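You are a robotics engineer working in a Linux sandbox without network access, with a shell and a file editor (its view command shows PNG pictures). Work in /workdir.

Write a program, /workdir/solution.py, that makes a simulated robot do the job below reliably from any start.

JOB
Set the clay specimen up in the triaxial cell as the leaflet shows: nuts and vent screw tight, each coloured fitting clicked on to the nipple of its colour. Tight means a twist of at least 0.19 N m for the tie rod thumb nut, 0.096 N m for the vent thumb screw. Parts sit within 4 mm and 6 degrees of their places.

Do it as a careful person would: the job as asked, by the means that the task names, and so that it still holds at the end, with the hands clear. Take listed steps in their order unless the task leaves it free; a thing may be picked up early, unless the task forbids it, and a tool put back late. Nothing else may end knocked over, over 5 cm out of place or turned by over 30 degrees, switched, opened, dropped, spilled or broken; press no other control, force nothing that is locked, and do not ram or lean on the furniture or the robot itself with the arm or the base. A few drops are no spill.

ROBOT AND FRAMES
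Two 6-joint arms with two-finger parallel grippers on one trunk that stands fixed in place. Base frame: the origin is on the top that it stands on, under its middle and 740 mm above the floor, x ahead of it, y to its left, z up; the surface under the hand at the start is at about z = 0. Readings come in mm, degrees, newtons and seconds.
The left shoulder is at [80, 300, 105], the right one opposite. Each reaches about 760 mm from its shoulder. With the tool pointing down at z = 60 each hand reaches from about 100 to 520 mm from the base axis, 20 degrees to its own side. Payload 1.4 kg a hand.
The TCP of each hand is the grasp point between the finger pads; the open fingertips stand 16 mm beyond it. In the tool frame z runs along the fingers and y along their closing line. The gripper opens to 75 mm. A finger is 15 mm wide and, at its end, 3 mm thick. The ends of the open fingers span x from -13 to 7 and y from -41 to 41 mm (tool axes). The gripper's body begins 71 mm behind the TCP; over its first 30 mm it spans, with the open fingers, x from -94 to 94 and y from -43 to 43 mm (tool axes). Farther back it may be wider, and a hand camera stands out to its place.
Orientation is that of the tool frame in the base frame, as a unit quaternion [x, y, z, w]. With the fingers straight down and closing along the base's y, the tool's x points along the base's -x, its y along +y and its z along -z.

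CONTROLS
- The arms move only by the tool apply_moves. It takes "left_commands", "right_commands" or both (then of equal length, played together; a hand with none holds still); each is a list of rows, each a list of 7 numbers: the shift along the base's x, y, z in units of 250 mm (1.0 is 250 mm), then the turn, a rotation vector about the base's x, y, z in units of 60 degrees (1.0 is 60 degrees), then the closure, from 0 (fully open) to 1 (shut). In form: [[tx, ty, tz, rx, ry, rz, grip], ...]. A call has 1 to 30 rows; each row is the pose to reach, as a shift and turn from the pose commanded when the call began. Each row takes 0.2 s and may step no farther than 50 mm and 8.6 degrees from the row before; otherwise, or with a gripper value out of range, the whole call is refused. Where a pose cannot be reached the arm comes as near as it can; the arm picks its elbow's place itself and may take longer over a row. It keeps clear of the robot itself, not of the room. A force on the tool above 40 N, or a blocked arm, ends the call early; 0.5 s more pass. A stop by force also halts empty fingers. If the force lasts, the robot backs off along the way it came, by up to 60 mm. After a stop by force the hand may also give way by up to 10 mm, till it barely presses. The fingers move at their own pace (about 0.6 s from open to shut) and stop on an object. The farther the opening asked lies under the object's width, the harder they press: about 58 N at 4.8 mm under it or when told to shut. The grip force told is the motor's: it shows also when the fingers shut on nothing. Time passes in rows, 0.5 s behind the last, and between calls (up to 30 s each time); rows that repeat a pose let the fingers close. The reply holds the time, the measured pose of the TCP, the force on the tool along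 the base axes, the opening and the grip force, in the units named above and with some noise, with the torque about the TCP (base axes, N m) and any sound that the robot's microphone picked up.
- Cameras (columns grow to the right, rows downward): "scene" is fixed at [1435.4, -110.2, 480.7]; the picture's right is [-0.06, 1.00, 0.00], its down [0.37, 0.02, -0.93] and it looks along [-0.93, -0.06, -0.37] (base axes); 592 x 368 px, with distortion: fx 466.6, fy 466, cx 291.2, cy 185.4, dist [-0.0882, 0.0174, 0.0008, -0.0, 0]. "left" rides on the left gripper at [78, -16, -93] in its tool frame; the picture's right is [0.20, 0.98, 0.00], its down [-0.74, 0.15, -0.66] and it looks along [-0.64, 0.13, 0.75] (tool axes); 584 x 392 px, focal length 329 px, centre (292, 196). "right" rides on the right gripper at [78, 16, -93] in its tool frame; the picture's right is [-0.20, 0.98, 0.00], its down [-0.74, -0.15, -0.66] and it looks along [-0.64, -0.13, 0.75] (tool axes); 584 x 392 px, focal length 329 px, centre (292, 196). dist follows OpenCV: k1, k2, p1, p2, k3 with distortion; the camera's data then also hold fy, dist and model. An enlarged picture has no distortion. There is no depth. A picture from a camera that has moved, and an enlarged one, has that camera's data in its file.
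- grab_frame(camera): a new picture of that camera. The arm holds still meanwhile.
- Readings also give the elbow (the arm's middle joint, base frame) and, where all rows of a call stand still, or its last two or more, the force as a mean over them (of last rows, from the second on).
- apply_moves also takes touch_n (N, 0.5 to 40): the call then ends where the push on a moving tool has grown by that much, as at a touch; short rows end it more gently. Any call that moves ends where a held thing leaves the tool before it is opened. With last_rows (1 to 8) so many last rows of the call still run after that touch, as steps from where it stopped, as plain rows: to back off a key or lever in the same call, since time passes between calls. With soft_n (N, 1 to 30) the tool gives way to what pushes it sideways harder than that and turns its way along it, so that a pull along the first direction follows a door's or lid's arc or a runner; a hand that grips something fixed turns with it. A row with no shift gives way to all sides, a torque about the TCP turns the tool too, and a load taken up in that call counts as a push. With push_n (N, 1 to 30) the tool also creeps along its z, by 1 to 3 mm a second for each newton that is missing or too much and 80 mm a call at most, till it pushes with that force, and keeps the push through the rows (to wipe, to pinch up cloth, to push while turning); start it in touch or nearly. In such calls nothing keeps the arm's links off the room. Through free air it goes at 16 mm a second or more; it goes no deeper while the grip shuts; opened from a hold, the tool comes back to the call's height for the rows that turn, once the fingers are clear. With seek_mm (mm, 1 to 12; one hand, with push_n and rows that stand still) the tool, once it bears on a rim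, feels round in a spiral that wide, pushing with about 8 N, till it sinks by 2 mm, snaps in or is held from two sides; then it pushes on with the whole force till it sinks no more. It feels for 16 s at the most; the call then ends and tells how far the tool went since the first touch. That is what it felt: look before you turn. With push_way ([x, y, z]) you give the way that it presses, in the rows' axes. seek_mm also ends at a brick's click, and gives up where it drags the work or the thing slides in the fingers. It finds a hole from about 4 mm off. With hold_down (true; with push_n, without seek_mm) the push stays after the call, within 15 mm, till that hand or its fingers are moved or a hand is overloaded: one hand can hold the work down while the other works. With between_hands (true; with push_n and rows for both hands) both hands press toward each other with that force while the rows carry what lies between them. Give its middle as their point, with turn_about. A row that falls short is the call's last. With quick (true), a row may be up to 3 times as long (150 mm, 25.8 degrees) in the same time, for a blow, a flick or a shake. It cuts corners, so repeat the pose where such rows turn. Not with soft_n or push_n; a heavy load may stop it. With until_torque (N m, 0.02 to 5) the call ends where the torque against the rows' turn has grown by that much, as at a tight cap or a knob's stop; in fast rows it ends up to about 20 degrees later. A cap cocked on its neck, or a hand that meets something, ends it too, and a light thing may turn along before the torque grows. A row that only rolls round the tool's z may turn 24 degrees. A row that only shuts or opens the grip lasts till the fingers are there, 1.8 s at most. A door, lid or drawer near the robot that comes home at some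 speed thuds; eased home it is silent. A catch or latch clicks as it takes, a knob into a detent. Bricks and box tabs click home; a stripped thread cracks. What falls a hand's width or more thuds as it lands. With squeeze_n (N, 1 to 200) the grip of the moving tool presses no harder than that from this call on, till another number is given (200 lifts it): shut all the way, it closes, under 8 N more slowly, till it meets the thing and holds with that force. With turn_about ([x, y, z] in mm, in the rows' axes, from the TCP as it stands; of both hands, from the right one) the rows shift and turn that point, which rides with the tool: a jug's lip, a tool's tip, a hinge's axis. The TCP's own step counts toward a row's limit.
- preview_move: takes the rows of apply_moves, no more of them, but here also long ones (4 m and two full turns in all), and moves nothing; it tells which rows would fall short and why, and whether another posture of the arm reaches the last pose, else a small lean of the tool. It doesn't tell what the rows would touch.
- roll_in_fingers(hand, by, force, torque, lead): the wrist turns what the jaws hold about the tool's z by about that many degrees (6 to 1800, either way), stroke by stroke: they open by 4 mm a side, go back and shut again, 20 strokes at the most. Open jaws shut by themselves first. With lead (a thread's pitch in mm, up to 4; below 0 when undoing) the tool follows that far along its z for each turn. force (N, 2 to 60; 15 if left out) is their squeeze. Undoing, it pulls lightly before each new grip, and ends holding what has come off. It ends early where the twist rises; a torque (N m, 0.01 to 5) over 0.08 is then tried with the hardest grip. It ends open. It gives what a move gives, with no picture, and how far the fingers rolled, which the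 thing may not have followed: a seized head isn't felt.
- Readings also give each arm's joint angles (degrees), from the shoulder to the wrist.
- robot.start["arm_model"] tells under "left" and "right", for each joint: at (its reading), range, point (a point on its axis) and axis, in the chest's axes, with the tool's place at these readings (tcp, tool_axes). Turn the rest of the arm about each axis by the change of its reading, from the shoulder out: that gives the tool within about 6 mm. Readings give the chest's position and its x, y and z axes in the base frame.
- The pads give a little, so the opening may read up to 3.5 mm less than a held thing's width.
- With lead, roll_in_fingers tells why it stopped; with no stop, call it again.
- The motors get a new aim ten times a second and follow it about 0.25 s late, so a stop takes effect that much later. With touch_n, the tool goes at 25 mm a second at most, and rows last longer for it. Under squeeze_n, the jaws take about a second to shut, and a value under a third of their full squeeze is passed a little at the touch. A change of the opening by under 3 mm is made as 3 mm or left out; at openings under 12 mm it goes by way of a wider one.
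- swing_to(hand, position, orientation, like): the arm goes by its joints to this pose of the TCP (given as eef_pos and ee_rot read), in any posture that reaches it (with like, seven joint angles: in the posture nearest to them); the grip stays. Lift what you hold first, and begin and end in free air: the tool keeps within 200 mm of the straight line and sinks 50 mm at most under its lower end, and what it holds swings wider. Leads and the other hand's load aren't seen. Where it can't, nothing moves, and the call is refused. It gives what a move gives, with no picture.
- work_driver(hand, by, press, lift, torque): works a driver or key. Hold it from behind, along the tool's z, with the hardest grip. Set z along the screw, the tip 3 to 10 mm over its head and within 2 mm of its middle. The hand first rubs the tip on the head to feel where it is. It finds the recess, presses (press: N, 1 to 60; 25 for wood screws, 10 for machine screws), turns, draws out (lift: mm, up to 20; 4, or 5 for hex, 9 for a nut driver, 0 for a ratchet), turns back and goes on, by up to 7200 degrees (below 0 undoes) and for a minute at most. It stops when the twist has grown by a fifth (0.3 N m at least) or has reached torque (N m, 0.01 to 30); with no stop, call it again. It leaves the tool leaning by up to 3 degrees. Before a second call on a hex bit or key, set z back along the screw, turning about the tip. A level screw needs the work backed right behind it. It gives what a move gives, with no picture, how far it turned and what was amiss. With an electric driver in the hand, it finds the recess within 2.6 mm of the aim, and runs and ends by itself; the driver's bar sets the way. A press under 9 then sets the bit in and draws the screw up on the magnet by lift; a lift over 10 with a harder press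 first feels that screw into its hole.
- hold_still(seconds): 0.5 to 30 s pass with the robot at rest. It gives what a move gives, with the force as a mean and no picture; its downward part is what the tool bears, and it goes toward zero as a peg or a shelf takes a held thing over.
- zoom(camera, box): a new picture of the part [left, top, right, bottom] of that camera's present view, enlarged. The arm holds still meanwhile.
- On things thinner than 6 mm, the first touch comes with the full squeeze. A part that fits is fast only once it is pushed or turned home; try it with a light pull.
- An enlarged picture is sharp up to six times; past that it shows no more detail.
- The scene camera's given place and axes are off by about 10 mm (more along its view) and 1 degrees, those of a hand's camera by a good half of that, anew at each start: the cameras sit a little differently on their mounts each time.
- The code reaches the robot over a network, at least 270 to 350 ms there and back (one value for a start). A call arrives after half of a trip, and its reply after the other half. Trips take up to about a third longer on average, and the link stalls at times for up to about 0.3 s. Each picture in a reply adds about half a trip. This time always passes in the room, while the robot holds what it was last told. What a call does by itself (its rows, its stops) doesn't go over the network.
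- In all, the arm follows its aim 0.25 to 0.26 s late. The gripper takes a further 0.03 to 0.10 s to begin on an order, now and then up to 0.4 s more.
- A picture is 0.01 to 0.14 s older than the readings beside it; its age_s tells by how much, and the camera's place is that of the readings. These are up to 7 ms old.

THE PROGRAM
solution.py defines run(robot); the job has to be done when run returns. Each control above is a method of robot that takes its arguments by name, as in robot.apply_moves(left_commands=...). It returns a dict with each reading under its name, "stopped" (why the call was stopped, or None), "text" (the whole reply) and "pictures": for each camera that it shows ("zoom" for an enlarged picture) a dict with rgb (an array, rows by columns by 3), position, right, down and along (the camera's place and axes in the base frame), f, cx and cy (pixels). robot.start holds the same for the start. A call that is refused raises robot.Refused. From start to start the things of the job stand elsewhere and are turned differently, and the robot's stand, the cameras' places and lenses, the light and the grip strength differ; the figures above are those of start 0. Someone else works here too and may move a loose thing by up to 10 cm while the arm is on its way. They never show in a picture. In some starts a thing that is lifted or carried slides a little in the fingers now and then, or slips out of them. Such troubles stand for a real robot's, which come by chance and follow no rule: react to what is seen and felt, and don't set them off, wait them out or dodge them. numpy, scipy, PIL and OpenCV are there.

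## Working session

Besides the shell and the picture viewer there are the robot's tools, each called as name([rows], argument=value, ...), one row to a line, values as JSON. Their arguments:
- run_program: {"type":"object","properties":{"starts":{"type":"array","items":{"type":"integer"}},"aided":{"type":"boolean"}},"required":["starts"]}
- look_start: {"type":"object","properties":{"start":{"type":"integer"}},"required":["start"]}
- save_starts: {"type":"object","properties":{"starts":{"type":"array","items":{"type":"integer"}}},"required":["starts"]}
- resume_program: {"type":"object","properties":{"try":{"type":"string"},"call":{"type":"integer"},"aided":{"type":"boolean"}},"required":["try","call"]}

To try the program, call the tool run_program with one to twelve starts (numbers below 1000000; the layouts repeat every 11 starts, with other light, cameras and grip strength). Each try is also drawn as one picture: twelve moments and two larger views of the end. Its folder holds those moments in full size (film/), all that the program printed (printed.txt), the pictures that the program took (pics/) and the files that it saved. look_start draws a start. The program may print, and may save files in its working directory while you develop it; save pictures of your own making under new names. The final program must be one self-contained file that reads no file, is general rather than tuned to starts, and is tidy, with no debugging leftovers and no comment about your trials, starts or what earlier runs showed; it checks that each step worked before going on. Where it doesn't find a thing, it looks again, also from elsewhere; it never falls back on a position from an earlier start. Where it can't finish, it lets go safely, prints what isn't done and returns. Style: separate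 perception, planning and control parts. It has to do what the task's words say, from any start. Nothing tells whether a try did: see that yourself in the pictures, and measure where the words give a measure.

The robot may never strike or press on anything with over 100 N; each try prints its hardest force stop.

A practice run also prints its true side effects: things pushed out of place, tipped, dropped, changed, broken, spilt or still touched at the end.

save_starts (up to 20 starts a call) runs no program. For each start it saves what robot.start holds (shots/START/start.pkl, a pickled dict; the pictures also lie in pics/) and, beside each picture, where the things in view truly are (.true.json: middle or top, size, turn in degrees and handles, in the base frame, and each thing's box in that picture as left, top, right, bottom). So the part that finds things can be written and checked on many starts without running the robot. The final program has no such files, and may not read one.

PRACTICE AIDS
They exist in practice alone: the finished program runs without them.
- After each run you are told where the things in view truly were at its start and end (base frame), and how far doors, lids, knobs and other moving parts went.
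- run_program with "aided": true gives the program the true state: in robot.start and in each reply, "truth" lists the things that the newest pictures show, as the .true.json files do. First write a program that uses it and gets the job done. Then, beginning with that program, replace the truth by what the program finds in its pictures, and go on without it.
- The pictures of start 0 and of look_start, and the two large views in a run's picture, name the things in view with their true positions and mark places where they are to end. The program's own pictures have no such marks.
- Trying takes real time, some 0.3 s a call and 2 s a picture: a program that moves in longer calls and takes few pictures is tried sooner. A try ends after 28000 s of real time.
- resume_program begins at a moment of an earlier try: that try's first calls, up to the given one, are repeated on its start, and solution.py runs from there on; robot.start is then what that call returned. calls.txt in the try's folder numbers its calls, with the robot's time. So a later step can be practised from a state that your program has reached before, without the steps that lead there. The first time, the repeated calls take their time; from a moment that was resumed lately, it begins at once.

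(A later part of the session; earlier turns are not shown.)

```bash
cd /workdir; cat src/i_skills.py
```

```text
# =====================================================================================
# Control: picking, placing, fitting and screwing
# =====================================================================================
CARRYING_PACE = 22.0  # millimetres a row


class Skills:
    """What the two arms can do, by the planner's choices and checked by sight and touch."""

    def __init__(self, robot):
        self.left, self.right = Arm(robot, 'left'), Arm(robot, 'right')
        self.sight = Sight(robot)
        self.plan = Planner(self.sight.bodies, (self.left, self.right))
        self.eye, self.watched = None, None  # the left arm and a point of the cell, while it is watched from the side
        self.failures = 0                    # at the present step

    def travel(self, arm, goal, margin=16, pace=36):
        """Takes an arm to a posture, round the things and the other arm."""
        for _ in range(3):
            if self.plan.surroundings(arm).gap(arm.posture, 10) < (4 if arm.load else 9):
                arm.line(raised(arm.pose, 5, 14))
        arm.forget()
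        other = self.plan.other(arm)
        away = np.abs(other.posture - self.plan.aside(other)).max() < 5
        route = self.plan.route(arm, goal, margin, 5 if away else 30)
        if route is None and not away and other.load is None:
            self.stand_aside(other)
            route = self.plan.route(arm, goal, margin, 5)
        if route is None:
            raise Trouble(f'there is no free way for the {arm.side} arm')
        self.eye = None if arm is self.eye else self.eye
        arm.resync()
        arm.follow(route, CARRYING_PACE if arm.load else pace, hold=1)

    def go(self, arm, pose):
        arm.forget()
        self.travel(arm, arm.posture_for(pose))

    def stand_aside(self, arm):
        self.travel(arm, self.plan.aside(arm), 30, 42)

    def watch(self, point):
        """Has the left hand's camera watch a point from the side, where it can.

        After repeated troubles the left arm stays away, as it may be what hinders the right one.
        """
        posture = None if self.eye or self.failures % 3 == 2 else self.plan.side_view(self.left, point)
        if posture is not None:
            try:
                self.left.grip(FULL_OPENING, hold=1)
                self.travel(self.left, posture, 25)
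            except Trouble:
                return self.stand_aside(self.left)
            self.left.pause(1.5)
            self.sight.place_hand(self.left)
            self.eye, self.watched = self.left, point

    def stop_watching(self):
        if self.eye:
            self.stand_aside(self.eye)

    def look(self, arm, point, half, target=None, doubt=STANDING):
        arm.pause(0.7)
        watched = self.eye and self.eye is not arm and norm(point - self.watched) < 70
        return self.sight.look(arm, point, half, target, doubt, self.eye if watched else None)

    def find_again(self, arm, body):
        """Looks for a body from one viewpoint after another, first nearby and then all over the table."""
        body.lost, last = True, body.pose.pos
        self.stop_watching()
        for looker, point, turn, reach in self.plan.tour(arm, last):
            with suppress(Trouble):
                if LIKELY < self.search_from(looker, body, point, turn, reach) <= FOUND:
                    self.search_from(looker, body, body.pose.pos, 25, 50)
            if not body.lost:
                return None if looker is arm else self.stand_aside(looker)
        raise Trouble(f'the {body.name} is not to be seen anywhere')

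    def search_from(self, arm, body, point, turn, reach):
        """Looks towards a point, turned by an angle, for a body within reach of it; gives the merit of the find."""
        if arm.load is None:
            arm.grip(FULL_OPENING, hold=1)
        turns = turn + np.array([0, 15, -15, 30, -30])
        posture = next(self.plan.viewpoints(arm, point * (1, 1, 0), turns, (260, 340, 420, 500)), None)
        if posture is not None:
            self.travel(arm, posture, 25)
        arm.pause(0.7)
        area = np.clip((point[:2] - reach, point[:2] + reach), *TABLE_AREA)
        return self.sight.search(arm, body, area, self.plan.arms)

    def fetch(self, arm, body, choose):
        """Picks a body up by the grip that `choose` plans, and gives the goal that was planned with it."""
        self.stop_watching()
        for attempt in range(4):
            if attempt or body.lost:
                self.find_again(arm, body)
            _, grip, goal = self.plan.either_end(body, choose)
            if grip and self.pick(arm, grip):
                return goal
            if not grip and (attempt or body.tipped) and not self.clear_way(body, choose) and HOLDS[body.name].lift:
                self.make_handy(arm, body)
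        raise Trouble(f'the {body.name} could not be gripped')

    def clear_way(self, body, choose):
        """Moves a tall part on the table that keeps `choose` from finding a grip on a body; tells whether there was one."""
        for other in map(self.plan.named, ('chamber', 'specimen')):
            if other is not body and other.parent is None and not other.strayed:
                spots = self.plan.clear_spots(self.right, other, choose)
                _, grip, spot = self.plan.grip(self.right, other, spots) if spots else (0, None, None)
                if grip:
                    self.shift(self.right, grip, spot)
                    return True
        return False

    def make_handy(self, arm, body):
        """Has either arm move a part that has strayed to where this one can use it."""
        places = self.plan.handy_places(arm, body)
        _, grip, place, helper = self.plan.either_end(body, lambda: self.plan.helper(arm, body, places))
        if grip:
            self.shift(helper, grip, place)
        if helper is not arm:
            self.stand_aside(helper)

    def shift(self, arm, grip, place):
        """Tries to take a part to another place on the table, and ends with an empty hand."""
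        try:
            if self.pick(arm, grip):
                self.stand(arm, place)
        finally:
            if arm.load:
                self.put_back(arm)

    def pick(self, arm, grip):
        taken, lift = self.close_on(arm, grip), HOLDS[grip.body.name].lift
        if taken and lift:
            arm.line(raised(arm.pose, 0, lift), 10, hold=1)
            self.check_hold(arm)
        return taken

    def close_on(self, arm, grip):
        body, hold = grip.body, HOLDS[grip.body.name]
        arm.grip(grip.opening, hold=2)
        self.go(arm, grip.tool(1))
        doubt = level_spread(body, (2.5, 2.5, 0.3), 1.5)
        point = grip.point if body.shape.extent > 75 else body.middle
        if not self.look(arm, point, np.clip(body.shape.extent + 25, 45, 90), body, doubt):
            return False
        arm.follow(arm.postures([grip.tool(share) for share in (0.9, 0.7, 0.5, 0.3, 0.1)]), 8)
        if arm.settle(grip.tool()) < 4:
            arm.grip(0, hold.squeeze, hold=6)
            if max(grip.width - 4.5, 1.2) < arm.opening < grip.width + 2:
                body.place(grip.squared)
                arm.take(body, grip.point)
                return True
            arm.grip(grip.opening)
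        arm.line(grip.tool(1))
        return False

    def check_hold(self, arm):
        """Looks how the load lies in the fingers."""
        self.sight.in_hand(arm)
        shift, turn = apart(arm.grasp.local, arm.first_grasp)
        if shift > 10 or turn > 20:
            raise BadHold(f'the {arm.load.name} has slid far in the fingers')

    def way_to(self, arm, seat):
        """A function that gives the tool's pose with the load a given way above and before its seat."""
        azimuth = self.plan.azimuth(arm, seat)
        return lambda up, back=0.0: seat.tool(arm.held, azimuth, back, up)

    @staticmethod
    def lower(arm, tool):
        """Brings the load down from a few millimetres up till it barely touches, as a push would shift it."""
        arm.line(tool(7), 6)
        arm.settle(tool(6))
        for up in (4.5, 3, 2, 1, 0.2, -0.5):
            arm.steer(tool(up), 0.4 * (up > 1.5))
            if up < 2.5 and arm.miss(tool(up))[2] < -2.2:
                break

    @staticmethod
    def check_seated(arm, tool, within):
        """Gives how far the load stands proud of its seat. Fingertips that reach below it may land there first."""
        proud = -arm.miss(tool(0))[2]
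        if proud > within + max(arm.load.pose.pos[2] - arm.pose(CORNER)[2], 0):
            raise Trouble(f'the {arm.load.name} does not go down on its seat')
        return proud

    def bear_down(self, arm, tool, force, within=4.0):
        """Presses the load on to its seat, and takes its weight off the arm."""
        arm.press(tool(max(-arm.miss(tool(0))[2] - 1.5, 0)), force)
        proud, arm.weight = self.check_seated(arm, tool, within), 0.0
        arm.press(tool(proud - 1), 0)

    @staticmethod
    def release(arm, seat, spread_by=12.0):
        """Opens the fingers from a load that is on its seat."""
        body = arm.part_with(seat.parent)
        body.place(seat.landing(body.pose))
        arm.grip(arm.width + spread_by)
        return body

    @staticmethod
    def rise_from(arm, body):
        arm.line(raised(arm.pose, 0, body.shape.bounds[1][2] - HOLDS[body.name].low + 20), 10)

    def leave(self, arm, seat, height=0.0):
        """Lets go of a load that its guide holds this high over its seat, and lifts the hand clear."""
        body = self.release(arm, seat, 14)
        body.place(upright(seat.pose.pos + height * UP, body.pose.yaw))
        self.rise_from(arm, body)
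        return body

    def stand(self, arm, seat, within=14.0):
        """Stands the load on the table, whose height is less sure far from the cell."""
        tool = self.way_to(arm, seat)
        self.go(arm, tool(24))
        self.sight.in_hand(arm)
        self.lower(arm, tool)
        self.bear_down(arm, tool, 1.5, within)
        self.rise_from(arm, self.release(arm, seat, 18))

    def put_back(self, arm):
        """Takes the load back to its holder, or else to where it came from or to a free place."""
        body, seats = arm.load, []
        if HOLDS[body.name].depth:
            with suppress(Trouble):
                self.put_in_holder(arm)
        else:
            seats = [arm.origin] * (not isinstance(arm.origin, Bed)) + self.plan.parking(arm, body, 2)
        for seat in seats + [arm.origin] * isinstance(arm.origin, Bed):
            if arm.load:
                with suppress(Trouble):
                    self.stand(arm, seat)

    def put_in_holder(self, arm):
        home, depth = arm.load.home, HOLDS[arm.load.name].depth
        holder = Seat(home.local, home.parent, way=((0, 0), (0, depth + 24)))
        tool = self.way_to(arm, holder)
        self.go(arm, tool(depth + 17))
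        self.sight.in_hand(arm)
        self.insert(arm, holder, tool, depth)
        self.descend(arm, tool, 0)
        self.bear_down(arm, tool, 1.5)
        self.leave(arm, holder)

    def stack(self, arm, seat):
        """Takes the load in between two rods, sets it down and draws the hand out again."""
        tool, rails = self.way_to(arm, seat), np.array([-60.0, 0, -60])
        self.go(arm, tool(11, 85))
        self.watch(seat.pose.pos + 10 * UP)
        self.check_hold(arm)
        arm.settle(tool(10, 85), 1.5)
        self.insist(self.look(arm, seat.pose.pos - 45 * ahead(arm.pose), 95), 'the cell')
        for back in (85, 85, *range(80, -1, -8)):
            arm.steer(tool(10, back), point=rails)
        self.insist(self.look(arm, seat.pose.pos + 10 * UP, 60), 'the cell')
        self.lower(arm, tool)
        proud, arm.weight = self.check_seated(arm, tool, 4.8), 0.0
        arm.steer(tool(proud - 1), 0)
        start = arm.pose
        body = self.release(arm, seat, HOLDS[arm.load.name].width + 2.5 - arm.width)
        for back, up in ((2, 3), (5, 6), (9, 9), (15, 12), (22, 15), (30, 18), (40, 18), (50, 18)):
            arm.steer(raised(start, back, up))
        arm.line(raised(start, 105, 22))
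        return body

    def insert(self, arm, seat, tool, mouth, half=45, lever=(8, 8, 3)):
        """Starts the load on to or into its counterpart, which it meets `mouth` over the seat."""
        def sunk():
            miss = arm.miss(tool(mouth))
            return miss[2] > 2.2 and norm(miss[:2]) < 3.5

        for _ in range(4):
            for up in (10, 8, 8):
                arm.steer(tool(mouth + up), lever=lever)
            self.insist(self.look(arm, seat.pose.pos + (mouth + 5) * UP, half), 'the cell')
            for up in (7, 6, 5, 4, 3, 2, 1, 0, -1, -2, -3, -4.5, -6):
                arm.steer(tool(mouth + up), 0.4 * (up > 1), lever)
                self.check_free(arm, tool(mouth + up))
                if up < -2 and sunk():
                    return
            if self.feel_for_hole(arm, tool(mouth), sunk, 0.8 if seat.keyed else 6):
                return
            arm.line(tool(mouth + 12), 6, hold=2)
            if arm.load.name in THREADS and arm.miss(tool(mouth + 12))[2] > 8:
                return  # its thread holds it
        raise Trouble(f'the {arm.load.name} does not go on')

    @staticmethod
    def check_free(arm, pose):
        if norm(arm.miss(pose)) > 15:
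            raise Trouble(f'the {arm.load.name} is caught on its way down')

    @staticmethod
    def feel_for_hole(arm, pose, sunk, twist):
        """Rubs the load round in widening circles, turning it to and fro, till it sinks."""
        for radius in (0, 1.5, 2.5, 3.5, 4.5):
            arm.play([arm.pressing(pose.turned(twist * DEG * np.sin(3 * angle) * UP, pose(arm.point))
                                   .shifted(radius * heading(angle)), 2.0) for angle in np.linspace(0, 2 * np.pi, 19)])
            if sunk():
                return True
        return False

    @staticmethod
    def descend(arm, tool, to, step=6.0, lever=(8, 8, 3)):
        """Slides the load down along what guides it."""
        arm.push, start = np.zeros(6), -arm.miss(tool(0))[2]
        for up in np.linspace(start, to, 2 + int(abs(start - to) / step))[1:]:
            arm.steer(tool(up), 0, lever)

    @staticmethod
    def click(arm, tool):
        """Presses the load home with harder and harder pushes, and tries it with a light pull."""
        arm.heard = ''
        for force in (16, 21, 26, 31, 37, 44):
            with suppress(Stopped):
                arm.press(tool(2), 10)
                light, rows = (arm.aim, arm.push), arm.paced([arm.pressing(tool(2), force)], 25)
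                arm.push = light[1]
                arm.play(rows + rows[-1:] * 2 + rows[-2::-1] + [light[0]])
            heard = 'snap' in arm.heard or 'click' in arm.heard
            if heard:
                break
        risen = 0.0 if heard else np.inf
        with suppress(Stopped):
            arm.press(tool(0), 0)
            arm.press(tool(0), -3, hold=2)
            risen = -arm.miss(tool(0))[2]
            arm.press(tool(0), 0)
        if risen > (6 if heard else 1.5):
            raise Trouble(f'the {arm.load.name} fitting does not click on')

    @staticmethod
    def swing(arm, body, tilt, start, end, step, force=0.0):
        """Aims that turn the hand about a screw's axis from one azimuth to another."""
        corner = body.pose.pos + HOLDS[body.name].low * UP
        azimuths = np.linspace(start, end, 1 + int(np.ceil(abs(end - start) / step)))[1:]
        arm.bias = np.zeros(6)
        return [arm.pressing(tool_at(corner, azimuth, tilt), force) for azimuth in azimuths]

    def straddle(self, arm, body):
        """Brings the open fingers round a screw, at the start of its widest stroke, which it gives."""
        arc = self.plan.arc(arm, body)
        if arc is None:
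            raise Trouble(f'there is no room to turn the {body.name}')
        grip = Grip(body, arc[2], arc[0])
        arm.grip(HOLDS[body.name].width + 13, hold=2)
        self.go(arm, grip.tool(0.8))
        self.gauge(arm, body)
        arm.follow(arm.postures([grip.tool(share) for share in (0.7, 0.5, 0.3, 0.1)]), 8)
        arm.settle(grip.tool(), 1.2)
        return arc

    def gauge(self, arm, body):
        self.insist(self.look(arm, body.middle, 45, body, spread((0.3, 0.3, 1.5), 0)), f'the {body.name}')

    def run_down(self, arm, body, seat, leave):
        """Turns a screw down, stroke by stroke, till it is `leave` millimetres from its seat."""
        tilt, low, high = self.straddle(arm, body)
        width, drop = HOLDS[body.name].width, THREADS[body.name].pitch * (high - low) / 360
        pinch, stalls = 2.8, 0
        while stalls < 4:
            height = body.pose.pos[2] - seat.pose.pos[2]
            strokes = min(4, int((height - leave) / drop + 0.5))
            if strokes < 1:
                return self.rise_from(arm, body)
            for done in range(0, strokes, 2):
                count = min(strokes - done, 2)
                turn, back = (self.swing(arm, body, tilt, *ends, 22) for ends in ((high, low), (low, high)))
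                rows = back[-1:] + turn + turn[-1:] * 2 + back + back[-1:]
                closures = [closure_for(width - pinch)] * (len(turn) + 2) + [closure_for(width + 13)] * (len(back) + 2)
                arm.play(rows * count, closures * count, quick=True)
                body.local = body.local.shifted(-count * drop * UP)
            self.gauge(arm, body)
            if height - (body.pose.pos[2] - seat.pose.pos[2]) < 0.3 * strokes * drop:
                if height < 1.2:
                    return self.rise_from(arm, body)
                pinch, stalls = pinch + 0.6, stalls + 1
        raise Trouble(f'the {body.name} does not run down its thread')

    def tighten(self, arm, body):
        """Turns a screw till the robot stops for the twist that it takes; gives the angle turned till then."""
        (tilt, low, high), thread = self.straddle(arm, body), THREADS[body.name]
        for stroke in range(12):
            arm.grip(0, thread.squeeze, hold=5)
            try:
                rows = self.swing(arm, body, tilt, high, low, 6)
                arm.play(rows + rows[-1:], until_torque=thread.tight + TWIST_TO_SPARE)
            except Stopped as stop:
                if 'torque' in str(stop):
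                    return stroke * (high - low) + abs(wrap(bearing(ahead(arm.pose)) / DEG - high, 360))
                raise
            finally:
                arm.grip(HOLDS[body.name].width + 13, hold=2)
            arm.play(self.swing(arm, body, tilt, low, high, 7.5))
        raise Trouble(f'the {body.name} does not get tight')

    @staticmethod
    def insist(seen, what):
        if not seen:
            raise Trouble(f'{what} is not seen where it should be')
```

```bash
cd /workdir; cat src/j_job.py
```

```text
# =====================================================================================
# The job, in the leaflet's order
# =====================================================================================
TRIES = 6
MISHAPS = (Trouble, ArithmeticError, LookupError, TypeError, ValueError, cv2.error)  # a fit or a plan may break down, too


class Job(Skills):
    """The steps. Each can be begun again after a trouble."""

    def __init__(self, robot):
        super().__init__(robot)
        self.seated, self.unseen, self.rest_home = {}, [], None

    def steps(self):
        rods = range(len(RODS))
        return [
            ('finding the parts', self.find_parts),
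            *((f'calibrating the {arm.side} arm', self.calibrate, arm) for arm in (self.right, self.left)),
            ('finding the hidden parts', self.find_hidden),
            *((f'the {colour} fitting', self.connect, colour) for colour in ('red', 'blue', 'yellow')),
            ('setting the chamber aside', self.park, 'chamber'),
            ('setting the specimen aside', self.park_specimen),
            ('setting the loading pad aside', self.park_pad),
            ('the lower disc', self.pile_disc, PEDESTAL_TOP),
            ('the specimen', self.pile, 'specimen', PEDESTAL_TOP + 8),
            ('the upper disc', self.pile_disc, PEDESTAL_TOP + 84),
            ('the loading pad', self.pile, 'pad', PEDESTAL_TOP + 92),
            ('putting the disc rest back', self.return_rest),
            ('the chamber', self.set_chamber),
            ('the head', self.set_head),
            *((f'washer {rod + 1}', self.set_washer, rod) for rod in rods),
            *(step for rod in rods for step in ((f'starting nut {rod + 1}', self.start_nut, rod),
                                                (f'running nut {rod + 1} down', self.run_nut, rod))),
            ('tightening the nuts', self.tighten_nuts),
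            ('starting the vent screw', self.start_vent),
            ('running the vent screw down', self.run_vent),
            ('tightening the vent screw', self.tighten_vent),
            ('the ram', self.set_ram),
        ]

    def carry_out(self, step, *arguments):
        """Tries a step till it works; after every second trouble with a new grip."""
        for self.failures in range(TRIES):
            try:
                return step(*arguments)
            except MISHAPS as trouble:
                if self.failures == TRIES - 1:
                    raise
                with suppress(*MISHAPS):
                    self.stop_watching()
                    for arm in (self.right, self.left):
                        if arm.load and (self.failures % 2 or isinstance(trouble, BadHold)):
                            self.put_back(arm)

    def seat(self, at, **how):
        return Seat(Pose(None, at), self.plan.named('base'), **how)

    def top(self):
        return self.plan.named('base').pose((0, 0, ROD_TOP - 8))

    def bring(self, arm, name, seat):
        """Has the arm hold a loose part of this name, gripped so that it can go to the seat."""
        if arm.load and arm.load.name != name:
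            raise BadHold(f'the {arm.load.name} is still in the hand')
        if arm.load is None:
            loose = [body for body in self.sight.bodies if body.name == name and body not in self.seated.values()]
            loose = [body for body in loose if body.lost] or loose
            body = loose[0] if len(loose) == 1 else max(loose, key=lambda body: self.plan.grip(arm, body, [seat])[0])
            self.fetch(arm, body, lambda: self.plan.grip(arm, body, [seat]))
        return arm.load

    def install(self, name, seat, put, height=3.0):
        """Has `put` take a part to its seat, unless one has got there before, and looks whether it is there."""
        def on_seat(part):
            off = part.pose.pos - seat.pose.pos
            stands = part is not arm.load and not part.lost and not part.tipped
            turned = seat.keyed and abs(wrap(part.pose.yaw - seat.pose.yaw)) > 6 * DEG
            return part.name == name and stands and not turned and norm(off[:2]) < aside and abs(off[2]) < height

        arm, aside = self.right, 7.0 if seat.gate is None else 3.3  # what a rod or a hole guides cannot lie off centre
        body = next(filter(on_seat, self.sight.bodies), None) or put(name, seat)
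        doubt = spread(1.5, (1, 1, 0.5 * body.shape.turns))
        for _ in range(2):
            if self.look(arm, body.middle, np.clip(body.shape.extent + 25, 50, 95), body, doubt):
                break
            arm.line(raised(arm.pose, 15, 10))
        else:
            try:
                self.find_again(arm, body)
            except Trouble:
                body.lost = False
                self.unseen.append(name)
        if not on_seat(body):
            body.lost = True
            raise Trouble(f'the {name} is not on its seat')
        self.seated[name, tuple(seat.local.pos)] = body

    def occupant(self, name, seat):
        return self.seated[name, tuple(seat.local.pos)]

    def find_parts(self):
        """Surveys the table. The hands may hide the base, so they are moved for the next tries."""
        for arm in self.plan.arms:
            if self.failures == 1:
                arm.line(raised(arm.pose, 10, 30))
            elif self.failures == 2:
                self.stand_aside(arm)
        self.sight.survey(self.plan.arms)
        self.plan.mark_table()
        self.insist(not self.plan.named('base').lost, 'the cell base')

    def find_hidden(self):
        for body in self.sight.bodies:
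            if body.lost and body.name != 'leaflet':
                self.find_again(self.left if body.name in NIPPLES else self.right, body)
        self.plan.mark_table()
        self.rest_home = self.plan.named('rest').pose

    def calibrate(self, arm):
        """Learns an arm's errors from pictures of the base out of different postures."""
        arm.model = ArmModel(arm.side)
        arm.locate()
        arm.model.learn(arm.joints, arm.factors, arm.read, np.linalg.inv(spread((4, 4, 2), 100)))
        shots = []
        for posture in self.plan.calibration(arm):
            self.travel(arm, posture, 35, 42)
            arm.pause(0.5)
            shots.append((self.sight.hand_view(arm), arm.joints, arm.slack))
        self.insist(self.sight.learn_mount(arm, [view for view, _, _ in shots]), 'a finger')
        self.insist(self.sight.learn_arm(arm, shots) >= 4, 'the cell base')
        self.stand_aside(arm)

    def connect(self, colour):
        seat, fitting = self.seat((*NIPPLES[colour], NIPPLE_FOOT), way=((0, -2), (0, 35))), self.plan.named(colour)
        arm = max(self.plan.arms, key=lambda arm: 1 if arm.load else min(self.plan.access(arm, fitting, seat), 0.12))
        if colour not in self.seated:
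            body, mouth = self.bring(arm, colour, seat), NIPPLE_TOP - NIPPLE_FOOT
            tool = self.way_to(arm, seat)
            self.go(arm, tool(mouth + 20))
            self.check_hold(arm)
            self.insert(arm, seat, tool, mouth, 55)
            self.descend(arm, tool, 2)
            self.click(arm, tool)
            self.seated[colour] = body
        if arm.load:
            self.leave(arm, seat)
        if arm is self.right or len(self.seated) == len(NIPPLES):
            self.stand_aside(arm)

    def park(self, name, spots=None):
        """Stands a part where it is not in the way, or on the best of the spots that a function gives."""
        arm, body = self.right, self.plan.named(name)
        spots = spots or (lambda: self.plan.parking(arm, body))
        if arm.load is None:
            seat = self.fetch(arm, body, lambda: self.plan.grip(arm, body, spots()))
        else:
            seats = self.plan.parking(arm, body)
            seat = seats[self.failures % len(seats)]
        self.stand(arm, seat)
        self.plan.parked.append(body)

    def park_specimen(self):
        """Leaves it where it is, if it is in nothing's way there and can go straight to the pedestal."""
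        arm, body = self.right, self.plan.named('specimen')
        if (self.failures or self.plan.off_lanes(arm, body, body.pose.pos[None])[0] < 60
                or self.plan.grip(arm, body, [self.pile_seat(PEDESTAL_TOP + 8)])[0] < 0.45):
            self.park('specimen')

    def park_pad(self):
        """Frees the post by which the rest is slid."""
        arm, pad = self.right, self.plan.named('pad')
        if arm.load is not pad:
            if pad.at_home and self.plan.reach(arm, pad) < 0.15 + 0.1 * self.failures:
                self.swing_rest()
            if arm.load:
                self.put_back(arm)
        self.park('pad')

    def swing_rest(self):
        """Hooks the ram behind the rest, where the fingers do not reach, and swings its near end in."""
        arm, rest = self.right, self.plan.named('rest')
        self.bring(arm, 'ram', Seat(self.plan.named('ram').pose))
        self.go(arm, raised(self.plan.hook(arm, rest)[0][0], 25, 40))
        self.check_hold(arm)
        self.insist(self.look(arm, rest.pose((70, -10, 15)), 70, rest, spread((1, 1, 0), (0, 0, 1))), 'the disc rest')
        path, goal = self.plan.hook(arm, rest)
        arm.line(raised(path[0], 0, 16), 6)
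        for up in (16, 16, 14, 12, 10, 8, 6, 4, 2, 0):
            arm.steer(raised(path[0], 0, up))
        arm.follow(arm.postures(path), 4)
        arm.line(raised(arm.pose, -8, 40), 10)
        rest.place(goal)
        self.relocate(rest)

    def relocate(self, rest):
        if not self.look(self.right, rest.pose((35, 0, 15)), 90, rest, spread((4, 4, 0), (0, 0, 4))):
            self.find_again(self.right, rest)

    def slide_rest(self, choose):
        arm, rest, post = self.right, self.plan.named('rest'), Pose(None, HOLDS['rest'].at)
        goal = self.fetch(arm, rest, choose)
        path = [between(rest.pose @ post, goal @ post, share) @ (arm.held @ post).inverse()
                for share in np.linspace(0, 1, 16)[1:]]
        try:
            arm.follow(arm.postures(path), 6, hold=1)
            arm.settle(path[-1], 2.0, 3)
        finally:
            if arm.load:
                self.release(arm, Seat(goal), 18)
        arm.line(raised(arm.pose, 12, 36), 10)
        self.relocate(rest)

    def return_rest(self):
        rest = self.plan.named('rest')
        if np.any(np.greater(apart(rest.pose, self.rest_home), (25, 14))):
            self.slide_rest(lambda: self.plan.slide_back(self.right, rest, self.rest_home))
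        if np.any(np.greater(apart(rest.pose, self.rest_home), (43, 24))):
            raise Trouble('the disc rest is not back in its place')

    def pile_disc(self, height):
        arm, rest = self.right, self.plan.named('rest')
        hardest = min((self.plan.reach(arm, disc) for disc in rest.family(self.sight.bodies)[1:]), default=np.inf)
        if arm.load is None and hardest < 0.3 + 0.2 * self.failures:
            self.slide_rest(lambda: self.plan.slide_in(arm, rest))
        self.pile('disc', height)

    def pile_seat(self, height):
        return self.seat((0, 0, height), way=((0, -2), (0, 12), (50, 20), (105, 22)), gate=GATE)

    def pile(self, name, height):
        self.install(name, self.pile_seat(height), self.put_on_pile)

    def put_on_pile(self, name, seat):
        self.bring(self.right, name, seat)
        return self.stack(self.right, seat)

    def set_chamber(self):
        seat = self.seat((0, 0, PLATE_TOP), way=((0, 0), (0, 40), (0, ROD_TOP - PLATE_TOP + 21)))
        self.install('chamber', seat, self.put_chamber)

    def put_chamber(self, name, seat):
        arm, clear, mouth = self.right, ROD_TOP - PLATE_TOP + 16, SPIGOT_TOP - PLATE_TOP
        self.bring(arm, name, seat)
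        tool = self.way_to(arm, seat)
        self.go(arm, tool(clear))
        self.watch(self.top())
        arm.settle(tool(clear), 1.5)
        if self.eye:
            self.insist(self.look(arm, self.top() + 25 * UP, 110), 'the cell')
        arm.settle(tool(clear - 3), 1.5)
        for up in np.arange(clear - 10, mouth + 12, -8):
            arm.steer(tool(up), 0.3)
            self.check_free(arm, tool(up))
        self.insert(arm, seat, tool, mouth, 90)
        self.bear_down(arm, tool, 6, 5.5)
        return self.leave(arm, seat)

    def set_head(self):
        height = PLATE_TOP + CHAMBER_HEIGHT
        self.install('head', self.seat((0, 0, height), way=((0, 0), (0, ROD_TOP - height + 18)), keyed=True), self.put_head)

    def put_head(self, name, seat):
        arm, head, lever = self.right, self.plan.named(name), (25, 25, 58)
        if arm.load is None and self.plan.grip(arm, head, [seat])[0] < 0.2:
            self.park(name, lambda: self.plan.stopovers(arm, head, seat))
        tool = self.start_on(name, seat, ROD_TOP - seat.local.pos[2], 90, lever)
        self.descend(arm, tool, 0, lever=lever)
        self.bear_down(arm, tool, 2)
        return self.leave(arm, seat)

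    def start_on(self, name, seat, mouth, half=45, lever=(8, 8, 3)):
        """Fetches a part and starts it on the rods or in its hole; gives its way."""
        arm = self.right
        self.bring(arm, name, seat)
        tool = self.way_to(arm, seat)
        self.go(arm, tool(mouth + 17))
        self.watch(self.top())
        self.check_hold(arm)
        self.insert(arm, seat, tool, mouth, half, lever)
        return tool

    def rod_seat(self, rod, height):
        return self.seat((*RODS[rod], height), way=((0, 18), (0, ROD_TOP - height + 18)))

    def set_washer(self, rod):
        self.install('washer', self.rod_seat(rod, HEAD_TOP), self.put_washer)

    def put_washer(self, name, seat):
        arm, mouth = self.right, ROD_TOP - HEAD_TOP
        tool = self.start_on(name, seat, mouth)
        self.descend(arm, tool, 5)
        seen = self.look(arm, seat.pose.pos + 8 * UP, 45)
        if not seen or norm(arm.miss(tool(5)) * (1, 1, 0.6)) > 4:
            arm.line(tool(mouth + 14), 6)
            raise BadHold('the washer is not on its rod')
        body = self.release(arm, seat)
        body.place(seat.pose)
        arm.line(raised(arm.pose, 0, 36), 10)
        return body

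    def put_screw(self, name, seat):
        """Starts a nut or the vent screw and turns it a little under a light push, so that its thread takes."""
        arm, (mouth, height) = self.right, THREADS[name][:2]
        tool, foot = self.start_on(name, seat, mouth), seat.pose.pos
        self.descend(arm, tool, height)
        with suppress(Stopped):
            arm.press(tool(height), 2.5)
            poses = [tool(height).turned(turn * DEG * UP, foot) for turn in self.plan.free_turn(arm, tool(height), foot)]
            arm.play([arm.pressing(pose, 2.5) for pose in poses])
            arm.press(poses[-1], 0)
        return self.leave(arm, seat, height)

    def start_nut(self, rod):
        self.install('nut', self.rod_seat(rod, NUT_SEAT), self.put_screw, 11)

    def run_nut(self, rod):
        """A nut that bears on the head before the others are near it would tip the head."""
        seat = self.rod_seat(rod, NUT_SEAT)
        self.run_down(self.right, self.occupant('nut', seat), seat, 0.5)

    def tighten_all(self, screws):
        """Goes round the screws until each is tight within the few degrees by which the hand gives."""
        for give in (0, 26, 34, 42, 50):
            turns = []
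            for body in screws:
                turns.append(self.tighten(self.right, body))
                self.rise_from(self.right, body)
            if max(turns) < give:
                return
        raise Trouble(f'the {screws[0].name} does not stay tight')

    def tighten_nuts(self):
        self.tighten_all([self.occupant('nut', self.rod_seat(rod, NUT_SEAT)) for rod in (2, 1, 0)])

    def vent_seat(self):
        return self.seat((*VENT_HOLE, HEAD_TOP - 8), way=((0, 3), (0, 28)))

    def start_vent(self):
        self.install('vent screw', self.vent_seat(), self.put_screw, 7.5)

    def run_vent(self):
        self.run_down(self.right, self.plan.named('vent screw'), self.vent_seat(), 0.1)

    def tighten_vent(self):
        self.tighten_all([self.plan.named('vent screw')])

    def set_ram(self):
        self.install('ram', self.seat((0, 0, RAM_FOOT), way=((0, 0), (0, BOSS_MOUTH - RAM_FOOT + 18))), self.put_ram)

    def put_ram(self, name, seat):
        arm, tool = self.right, self.start_on(name, seat, BOSS_MOUTH - RAM_FOOT)
        self.descend(arm, tool, 0)
        self.bear_down(arm, tool, 1.5)
        return self.leave(arm, seat)

    def withdraw(self):
        """Puts down whatever is still in a hand, and takes both arms out of the way."""
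        for arm in (self.right, self.left):
            with suppress(*MISHAPS):
                if arm.load:
                    self.put_back(arm)
            with suppress(*MISHAPS):
                if arm.load:
                    self.stand(arm, self.plan.parking(arm, arm.load)[0], np.inf)
            with suppress(*MISHAPS):
                self.stand_aside(arm)


def run(robot):
    job = Job(robot)
    steps = job.steps()
    for done, (_, *step) in enumerate(steps):
        try:
            job.carry_out(*step)
        except MISHAPS as trouble:
            print(f'Stopped: {trouble}. Not done:', ', '.join(name for name, *_ in steps[done:]))
            break
    job.withdraw()
    if job.unseen:
        print('Put in place, but not seen there afterwards:', ', '.join(job.unseen))
```

```bash
cd /workdir; cat src/d_sight.py; grep -n 'set_ram' logs/080_start411/log.txt | head -3
```

```text
# =====================================================================================
# Perception: taking pictures and keeping the model of the scene in line with them
# =====================================================================================
TABLE_AREA = ((50, -700), (950, 350))
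ARM_FEET = [Body('arm foot', SHAPES['arm foot'], Pose(None, (60, y, 0))) for y in (300, -300)]
STANDING = spread((2.5, 2.5, 0.3), 0)
IN_FINGERS = spread((1.2, 0.4, 2), (1.5, 3.5, 1.5))


class Sight:
    """The cameras, and the bodies that they have shown."""

    def __init__(self, robot):
        self.robot, self.bodies = robot, []
        self.lens = robot.start['pictures']
        self.camera = Frame(camera_pose(self.lens['scene']))

    def enlarged(self, camera, frame, point, half):
        """A picture of what lies within about `half` millimetres of a point."""
        lens, seen = self.lens[camera], frame.pose.inverse()(point)
        size, slope = np.array(lens['rgb'].shape[1::-1]), seen[:2] / seen[2]
        middle = slope * (1 + lens.get('dist', [0])[0] * slope @ slope) * lens['f'] + (lens['cx'], lens['cy'])
        reach = size * np.clip(lens['f'] * half / seen[2] / size[0], 1 / 14, 0.499)
        middle = np.clip(middle, reach, size - reach)
        return self.robot.zoom(camera=camera, box=[*(middle - reach), *(middle + reach)])['pictures']['zoom']

    def scene_view(self, point, half, screens=()):
        return View(self.enlarged('scene', self.camera, point, half), Frame(self.camera.pose), screens)

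    def hand_view(self, arm, point=None, half=None, screens=()):
        picture = (self.robot.grab_frame(camera=arm.side)['pictures'][arm.side] if point is None
                   else self.enlarged(arm.side, arm.camera, point, half))
        return View(picture, arm.camera, [*arm.fingers, *screens])

    def panorama(self, arms):
        """The scene camera's view, put together from enlarged pictures."""
        height, width = self.lens['scene']['rgb'].shape[:2]
        boxes = [np.multiply((x, y, x + 1 / 3, y + 1 / 3), (width, height) * 2)
                 for y in (0.163, 0.435, 0.666) for x in (0, 0.222, 0.444, 0.666)]
        tiles = [self.robot.zoom(camera='scene', box=box.tolist())['pictures']['zoom'] for box in boxes]
        screens = [part for arm in arms for part in (arm.palm, *arm.fingers, *arm.links)]
        return self.with_table(View(stitch(tiles), self.camera, screens))

    def with_table(self, view):
        """Gives a view the table's colour, against which the other colours are judged."""
        points = grid(np.arange(60, 800, 18), np.arange(-420, 250, 18), 0)
        points = points[(points[:, 0] > 300) & (points[:, 1] < 100) | bool(self.bodies)]
        view.table = view.commonest(points[view.sees(points, self.bodies)])
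        return view

    def survey(self, arms):
        """Finds all the things in the scene camera's view. Those that remain in doubt count as lost."""
        self.bodies.clear()
        self.camera.local = given = camera_pose(self.lens['scene'])
        view = self.panorama(arms)
        for name, rise in (('head', 15), ('specimen', 8), ('base', 8), ('rest', 3), ('tray', 3), ('leaflet', 0),
                           ('yellow', 0), ('red', 0), ('blue', 0), ('chamber', 0)):
            body = Body(name, SHAPES[name], Pose())
            family = [body] + [Body(part, SHAPES[part], Pose(None, at), body) for part, at in CARRIED.get(name, ())]
            enough = LIKELY if name == 'base' else FOUND  # its many edges leave no doubt, even with a colour hidden
            body.lost = Search([view], family, self.known()).run(*TABLE_AREA, rise) <= enough
            self.bodies += family
            if rise:
                self.level(view, given)
        for body in self.bodies:
            if body.lost:
                body.lost = Search([view], body.family(self.bodies), self.known()).run(*TABLE_AREA, 2) <= FOUND
        self.centre_on_trunk(view)
        self.level(view, given)

    def known(self):
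        """The bodies whose places are known."""
        return [body for body in self.bodies + ARM_FEET if not body.strayed]

    def landmarks(self):
        """The bodies whose places and edges are known well enough to place a camera by."""
        return [body for body in self.bodies if body.name != 'leaflet' and not body.strayed]

    def centre_on_trunk(self, view):
        """Finds the foot of the robot's trunk and shifts the scene so that it is at the origin."""
        trunk, found = Body('trunk', SHAPES['trunk'], Pose()), []
        for side in range(-48, 49, 12):
            trunk.place(Pose(None, (0, side, 0)))
            fit = Fit([(view, [trunk])], {trunk: spread((15, 15, 0), 0)}, self.bodies)
            found.append((fit.scan(trunk, spread((15, 6, 0), 0)).refine().support()[0], trunk.pose))
        trunk.place(max(found, key=lambda pair: pair[0])[1])
        self.bodies.append(trunk)
        for frame in [self.camera] + [body for body in self.bodies if body.parent is None]:
            frame.local = frame.local.shifted(-trunk.pose.pos)

    def level(self, view, given):
        """Fits the scene camera's place and the things' places so that they all stand on the table."""
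        roots = [body for body in self.bodies if body.parent is None and body.name != 'trunk']
        found = {frame: frame.local for frame in (self.camera, *roots)}
        self.camera.local = given
        for body in roots:
            body.local = upright(body.pose.pos * (1, 1, 0), body.pose.yaw)
        free = {body: spread((80, 80, 0.05), (0, 0, 8 * body.shape.turns)) for body in roots}
        fit = Fit([(view, self.landmarks())], {self.camera: spread((10, 10, 16), 0.8), **free}, self.bodies)
        for frame, local in found.items():
            frame.local = local
        fit.refine((3, 2))

    @staticmethod
    def learn_mount(arm, views):
        """Finds from the fingers how the hand's camera sits on its mount; tells whether they fitted."""
        given, found = camera_mount(arm.side), []
        for seed, along in enumerate((0, 12, -12, 24, -24, 6, -6, 18, -18, 32, -32)):
            arm.camera.local = given
            fit = Fit([(view, arm.fingers) for view in views], {arm.camera: spread((5, 5, 11), 0.7)})
            arm.camera.local = given @ Pose(None, (0, 0, along))
            fit.scan(arm.camera, spread(5 + seed / 3, 0.7), 1000, seed).refine((8, 5, 3, 2, 2))
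            found.append((fit.support()[0], arm.camera.local))
            if found[-1][0] > 0.85:
                break
        support, arm.camera.local = max(found, key=lambda pair: pair[0])
        return support > 0.58

    def learn_arm(self, arm, shots):
        """Finds the arm's errors from the things seen, and gives the number of shots that fitted.

        A shot is a view with the joints' readings and their play.
        """
        now, fitted = (arm.joints, arm.slack), 0
        for view, arm.joints, arm.slack in shots:
            for seed in range(4):
                arm.forget()
                doubt = 1.5 * arm.model.doubt(arm.joints, arm.factors) + spread(1.5, 0.3)
                fit = Fit([(view, self.landmarks())], {arm.hand: 9 * doubt}, self.bodies)
                if fit.scan(arm.hand, doubt, 1500, seed).refine((8, 5, 3, 2, 2)).support()[0] > 0.68:
                    arm.model.learn(arm.joints, arm.factors, arm.pose, fit.information - fit.stiffness)
                    fitted += 1
                    break
        arm.joints, arm.slack = now
        arm.forget()
        return fitted

    def near(self, point, reach):
        return [body for body in self.bodies if body.name not in ('leaflet', 'trunk')
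                and norm(body.middle - point) < body.shape.extent + reach]

    @staticmethod
    def best_fit(sights, free, scans, screens, judge):
        """Fits, and scans wider and wider until the judge finds enough of the edges."""
        start, best = {frame: frame.local for frame in free}, (-1.0, None, None)
        for seed, widen in enumerate((1, 3, 8)):
            for frame, local in start.items():
                frame.local = local
            fit = Fit(sights, {frame: doubt * (widen if frame in scans else 1) for frame, doubt in free.items()}, screens)
            for frame in scans:
                fit.scan(frame, free[frame] * widen, 1200, seed)
            merit = judge(fit.refine((6, 4, 3, 2, 2))) - 0.04 * seed
            best = max(best, (merit, fit, {frame: frame.local for frame in free}), key=lambda tried: tried[0])
            if best[0] > 0.62:
                break
        merit, fit, found = best
        for frame, local in (found if merit > 0.4 else start).items():
            frame.local = local
        return merit

    def in_hand(self, arm):
        """Corrects the load's place in the fingers. Glass does not show well enough against the room for that."""
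        if arm.load.shape.opaque:
            body = arm.load
            most = body.shape.bounds[1][2] - HOLDS[body.name].low
            view = self.hand_view(arm, body.middle - most / 3 * UP, 1.5 * body.shape.extent + 8 + most / 2)
            drops = [(drop, 2.5) for drop in np.arange(5, most + 2, 4.5)]
            self.track(arm, view, [(0, 2), (0, 2), (0, 4), *drops, (0, 7)], self.near(body.middle, 120))

    @staticmethod
    def track(arm, view, guesses, screens):
        """Fits the load in a view of its own hand's camera. A guess is a way that it has slid down, and a spread.

        Lines of the room can pass for a small part's edges, so a slide is believed only where it fits
        clearly better, and most readily one that goes down.
        """
        start, found = arm.grasp.local, [(0.4, arm.grasp.local)]
        for seed, (drop, slide) in enumerate([(0, 0), *guesses]):
            arm.grasp.local = start.shifted(-drop * arm.pose.rot[2])
            doubt = IN_FINGERS + spread((slide / 5 + drop / 20, 0, slide), (0, slide + drop / 6, 0))
            fit = Fit([(view, [arm.load])], {arm.grasp: doubt}, screens)
            if slide:
                fit.scan(arm.grasp, doubt, 1200, seed)
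            share = fit.refine((6, 4, 3, 2, 2)).support()[0]
            across, _, up, _, pitch, _ = start.step_to(arm.grasp.local)
            unlikely = 0.02 * abs(across) + 0.035 * max(up, 0) + 0.025 * np.sqrt(max(-up, 0)) + 0.4 * abs(pitch)
            if abs(up + drop) < 2 + 2 * slide:
                found.append((share - unlikely, arm.grasp.local))
            if max(merit for merit, _ in found) > 0.9 - 0.075 * min(seed, 2):
                break
        arm.grasp.local = max(found, key=lambda pair: pair[0])[1]

    def look(self, arm, point, half, target=None, doubt=STANDING, eye=None):
        """Corrects the hand's frame, its load and the things near a point; tells whether they fitted.

        `doubt` is that of the target's place. `eye` is the other arm, if its camera sees the point too.
        """
        arm.forget()
        things, hand = self.near(point, 1.3 * half), [arm.palm]
        close, scene = self.hand_view(arm, point, half), self.scene_view(point, max(1.5 * half, 105), hand)
        sights = [(close, things), (scene, things + arm.fingers)]
        free = {arm.hand: arm.model.doubt(arm.joints, arm.factors) + spread(2.5, 0.3), scene.frame: spread(0.5, 0.03)}
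        if eye:
            sights.append((self.hand_view(eye, point, max(1.3 * half, 105), hand), things + arm.fingers))
            free[eye.hand] = spread(0.5, 0.06)
        for root in {body.chain()[-1] for body in things} - {arm.hand}:
            free[root] = level_spread(root, (0.8, 0.8, 0), 0.4)
        scans = [arm.hand]
        if arm.load:
            free[arm.grasp] = spread((1.2, 0.25, 1.2), (0.9, 2.9, 0.9))
            if not arm.load.shape.opaque:
                scans.append(arm.grasp)
            elif close.shows(arm.load.middle):
                self.track(arm, close, [(0, 1.5)], things)
        if target:
            free[target] = doubt
            scans.append(target)
        main, height = close if close.shows(point) else scene, arm.pose.pos[2]

        def judge(fit):
            if abs(arm.pose.pos[2] - height) > 8:
                return 0.0
            if target:
                share, count = fit.support(target, main)
                return share * min(1, count / 20)
            return min(fit.support(view=main)[0], fit.support(arm.load)[0] + 0.1 if arm.load else 1)

        merit = self.best_fit(sights, free, scans, self.bodies, judge)
        for mover in filter(None, (arm, eye)):
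            mover.believe()
        if merit > 0.5 and target and target.name == 'head':
            return turn_to_holes(target, (0, 120, 240), (close, scene), things) == 0
        return merit > 0.5

    def place_hand(self, arm):
        """Corrects the hand's frame by all that its camera shows, and gives that view."""
        arm.forget()
        view, things = self.hand_view(arm), self.landmarks()
        doubt = arm.model.doubt(arm.joints, arm.factors) + spread(2.5, 0.3)
        self.best_fit([(view, things)], {arm.hand: doubt}, [arm.hand], things, lambda fit: fit.support()[0])
        arm.believe()
        return view

    def follow_pushed(self, views):
        """Moves the larger things on the table to where they clearly fit better, as a falling part may push them."""
        for body in self.landmarks():
            if body.name in ('rest', 'tray', 'base', 'specimen') and body.parent is None and not body.tipped:
                start, sights = body.local, [(view, body.family(self.landmarks())) for view in views]
                held = Fit(sights, {body: level_spread(body, (1, 1, 0), 0.4)}, self.known())
                found = [(held.refine((3, 2)).support()[0] + 0.08, start)]
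                for shift in (7, 16):
                    body.local, doubt = start, level_spread(body, (shift, shift, 0), 0.4 * shift)
                    fit = Fit(sights, {body: 4 * doubt}, self.known()).scan(body, doubt, 1000).refine()
                    share, count = fit.support()
                    found.append((share * (count > 40), body.local))
                body.local = max(found, key=lambda pair: pair[0])[1]

    def search(self, arm, body, area, arms):
        """Looks for a lost body between two corners. Puts it where it is likely to be and gives that place's merit."""
        views = [self.with_table(self.place_hand(arm)), self.panorama(arms)]
        views = [view for view in views if view.table is not None]
        self.follow_pushed(views)
        family, others, parent, before = body.family(self.bodies), self.known(), body.parent, body.pose
        hints = [pose for pose in (before, body.home.pose) if pose.lean < 5 * DEG and pose.pos[2] > 3]
        body.attach(None)
        found = [(Search(views, family, others, lean).run(*area, hints=() if lean else hints) - 0.03 * bool(lean), body.pose)
                 for lean in (0, *LEANS.get(body.name, ()))]
        merit, pose = max(found, key=lambda pair: pair[0])
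        body.lost = merit <= FOUND
        body.place(pose if merit > LIKELY else before)
        if body.footprint[2] > 3:
            gaps = {other: other.shape.gap(other.pose.inverse()([body.footprint]), 12)
                    for other in others if other.name in FLAT_TOP}
            body.attach(min(gaps, key=gaps.get) if min(gaps.values()) < 12 else parent)
        return merit
567:## set_ram() try0 t2379 c1395 real3228
580:  !!! the cell is not seen where it should be set_ram>install>put_ram>start_on>insert>insist -0.4,-0.6,-3.9 0.4,-0.6,-1.0 -0.3,-0.7,-0.7
582:## set_ram() try1 t2427 c1421 real3264
```

```bash
cd /workdir; grep -n '^## ' logs/080_start411/log.txt | tail -5; awk '/^## the ram|^## set_ram/{f=1} f' logs/080_start411/log.txt | cut -c1-220 | head -50
```

```text
599:## set_ram() try2 t2485 c1464 real3317
610:## set_ram() try3 t2512 c1483 real3340
627:## set_ram() try4 t2573 c1525 real3392
641:## set_ram() try5 t2615 c1549 real3426
657:## end t2666 c1588 real3466 cpu283
## set_ram() try0 t2379 c1395 real3228
  at l[351.7 296.1 297.2] miss[-0.9 -0.6  0.8] c1396 w74.7 
  at r[101.1  27.7 135.3] miss[0.3 0.9 1.5] c1399 w39.9 
  look#146 c1402 True [0.93] 1s hand[ 3.3 -3.5 -0.1][-0.1 -0.1  0.1] ram[-2.4  0.5 -0.3]0
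  settle 0.7 0.7,-0.1,0.1
  shut 21.1 miss[ 0.5  0.2 -1.5] F25.4
  close_on ram az84 t45 True
  in_hand#147 c1407  [] 0s grasp[-0.1  0.3  0.7][ 1.4 -0.1  0. ]
  at r[ 413.7 -114.8  306. ] miss[ 0.4  0.6 -1.8] c1408 w21.1 
  at l[415.1 101.2 241.8] miss[0.  1.5 0.6] c1410 w74.7 
  place_hand#148 c1412  [0.84] 0s hand[ 6.1  7.3 -2. ][-0.5  0.1 -0.9]
  in_hand#149 c1413  [] 0s grasp[-1.9 -1.1  0.4][-0.6  0.6  0. ]
  look#150 c1420 False [0.44] 2s hand[ 3.2 10.5 -1. ][-1.1 -0.1 -1.6] grasp[ 1.   1.2 -0.6][ 0.7  0.3 -0. ]
  !!! the cell is not seen where it should be set_ram>install>put_ram>start_on>insert>insist -0.4,-0.6,-3.9 0.4,-0.6,-1.0 -0.3,-0.7,-0.7
  at l[355.  293.4 295. ] miss[-1.4 -0.5 -0. ] c1421 w74.7 
## set_ram() try1 t2427 c1421 real3264
  at r[ 412.6 -115.   305.6] miss[-0.  -1.1 -2.3] c1422 w21.1 
  at l[414.5 102.  239.5] miss[-0.8  1.6 -1.9] c1424 w74.7 
  place_hand#151 c1426  [0.87] 0s hand[ 6.8  7.4 -2.7][-0.5  0.2 -0.9]
  in_hand#152 c1427  [] 0s grasp[ 1.3 -0.4  0.3][-0.3 -1.2  0. ]
  look#153 c1434 False [0.42] 3s hand[2.  9.5 0.1][-0.6 -0.  -0.9] grasp[-0.1 -0.  -1. ][-0.4  1.5 -0. ]
  !!! the cell is not seen where it should be set_ram>install>put_ram>start_on>insert>insist -1.1,0.5,0.9 -1.0,0.4,-2.1 -0.8,0.0,-2.1
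  at l[356.  292.7 295.9] miss[-0.5 -0.5  0.9] c1435 w74.7 
  at r[100.8  39.9 146.4] miss[ 1.2 -2.8 -1.2] c1436 w21.1 
  in_hand#154 c1437  [] 0s grasp[0.  0.1 0.9][ 1.3 -0.5  0. ]
  look#155 c1443 True [0.94] 0s hand[ 1.6 -1.3 -0.8][0.2 0.1 0.3] grasp[-0.6 -2.  -0.4][-1.8  0.5  0. ]
  insert -1.0,-1.3,1.4 -1.1,0.7,3.6 -1.1,1.1,1.3 1.0,-0.3,-1.7 1.0,-0.4,-1.7 0.8,-0.4,-0.7 0.1,1.0,0.7 0.0,0.8,-0.2 -0.2,-0.2,-0.4 -0.1,-0.1,0.6 -0.1,-0.1,0.9 -0.1,0.1,1.0 -0.3,0.1,2.0 -0.2,0.0,1.3 -0.2,-0.2,1.4
  descend -0.6,-0.2,1.7 -0.6,0.5,2.4 -0.6,0.0,2.7 -0.5,-0.4,2.5 -0.4,0.3,3.0
  press 1.5 miss[-0.7 -2.8 -1.9] F[-0.8 -0.6 -1.5] tilt45/45 
  press 0 miss[-0.8 -2.5  0.8] F[ 0.5 -0.6  0.6] tilt45/45 
  released ram at [99.5 45.1  8. ] off[-0.8 -2.5 -0. ] t2483
  PUT BACK
## set_ram() try2 t2485 c1464 real3317
  at r[ 96.5  27.1 134.9] miss[-1.5  0.9  1.2] c1466 w40.1 
  look#156 c1469 True [0.97] 1s hand[ 1.5 -1.8  0. ][-0.1 -0.   0.1] ram[-1.1 -1.8 -0.1]1
  settle 1.2 0.7,-0.1,-0.9 0.1,-0.1,-1.2
  shut 21.1 miss[-0.3  0.1 -1.8] F25.5
  close_on ram az84 t45 True
  in_hand#157 c1475  [] 0s grasp[1.3 0.6 0.7][ 1.3 -1.1  0. ]
  at r[ 412.6 -114.6  304.7] miss[ 0.1  0.  -2.8] c1476 w21.1 
  in_hand#158 c1477  [] 0s grasp[-1.4 -0.3  0.3][-0.   0.3 -0. ]
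  look#159 c1483 False [0.4] 2s hand[ 3.8  7.5 -0.6][-0.2  0.2 -1. ] grasp[ 4.1  2.  -0.3][ 1.2 -2.1 -0. ]
  !!! the cell is not seen where it should be set_ram>install>put_ram>start_on>insert>insist -0.9,0.3,-2.7 -0.3,0.3,-0.7 -0.3,0.2,-0.6
## set_ram() try3 t2512 c1483 real3340
  at r[ 411.6 -117.5  304.9] miss[-0.9 -2.8 -2.8] c1484 w21.1 
  at l[414.4 100.5 240.3] miss[-0.6  0.4 -1. ] c1486 w74.7 
  place_hand#160 c1488  [0.87] 0s hand[ 6.7  6.5 -2. ][-0.3  0.1 -1.1]
  in_hand#161 c1489  [] 0s grasp[-2.9 -0.9 -0.1][-0.6  1.9 -0. ]
  look#162 c1496 False [0.48] 3s hand[ 3.7  4.7 -0.4][0.7 0.3 0.6] grasp[-1.1 -0.3 -0.2][-0.2  0.9  0. ]
  !!! the cell is not seen where it should be set_ram>install>put_ram>start_on>insert>insist -0.0,-1.8,-3.1 1.2,-1.1,-1.0 1.2,-0.8,-0.9
```

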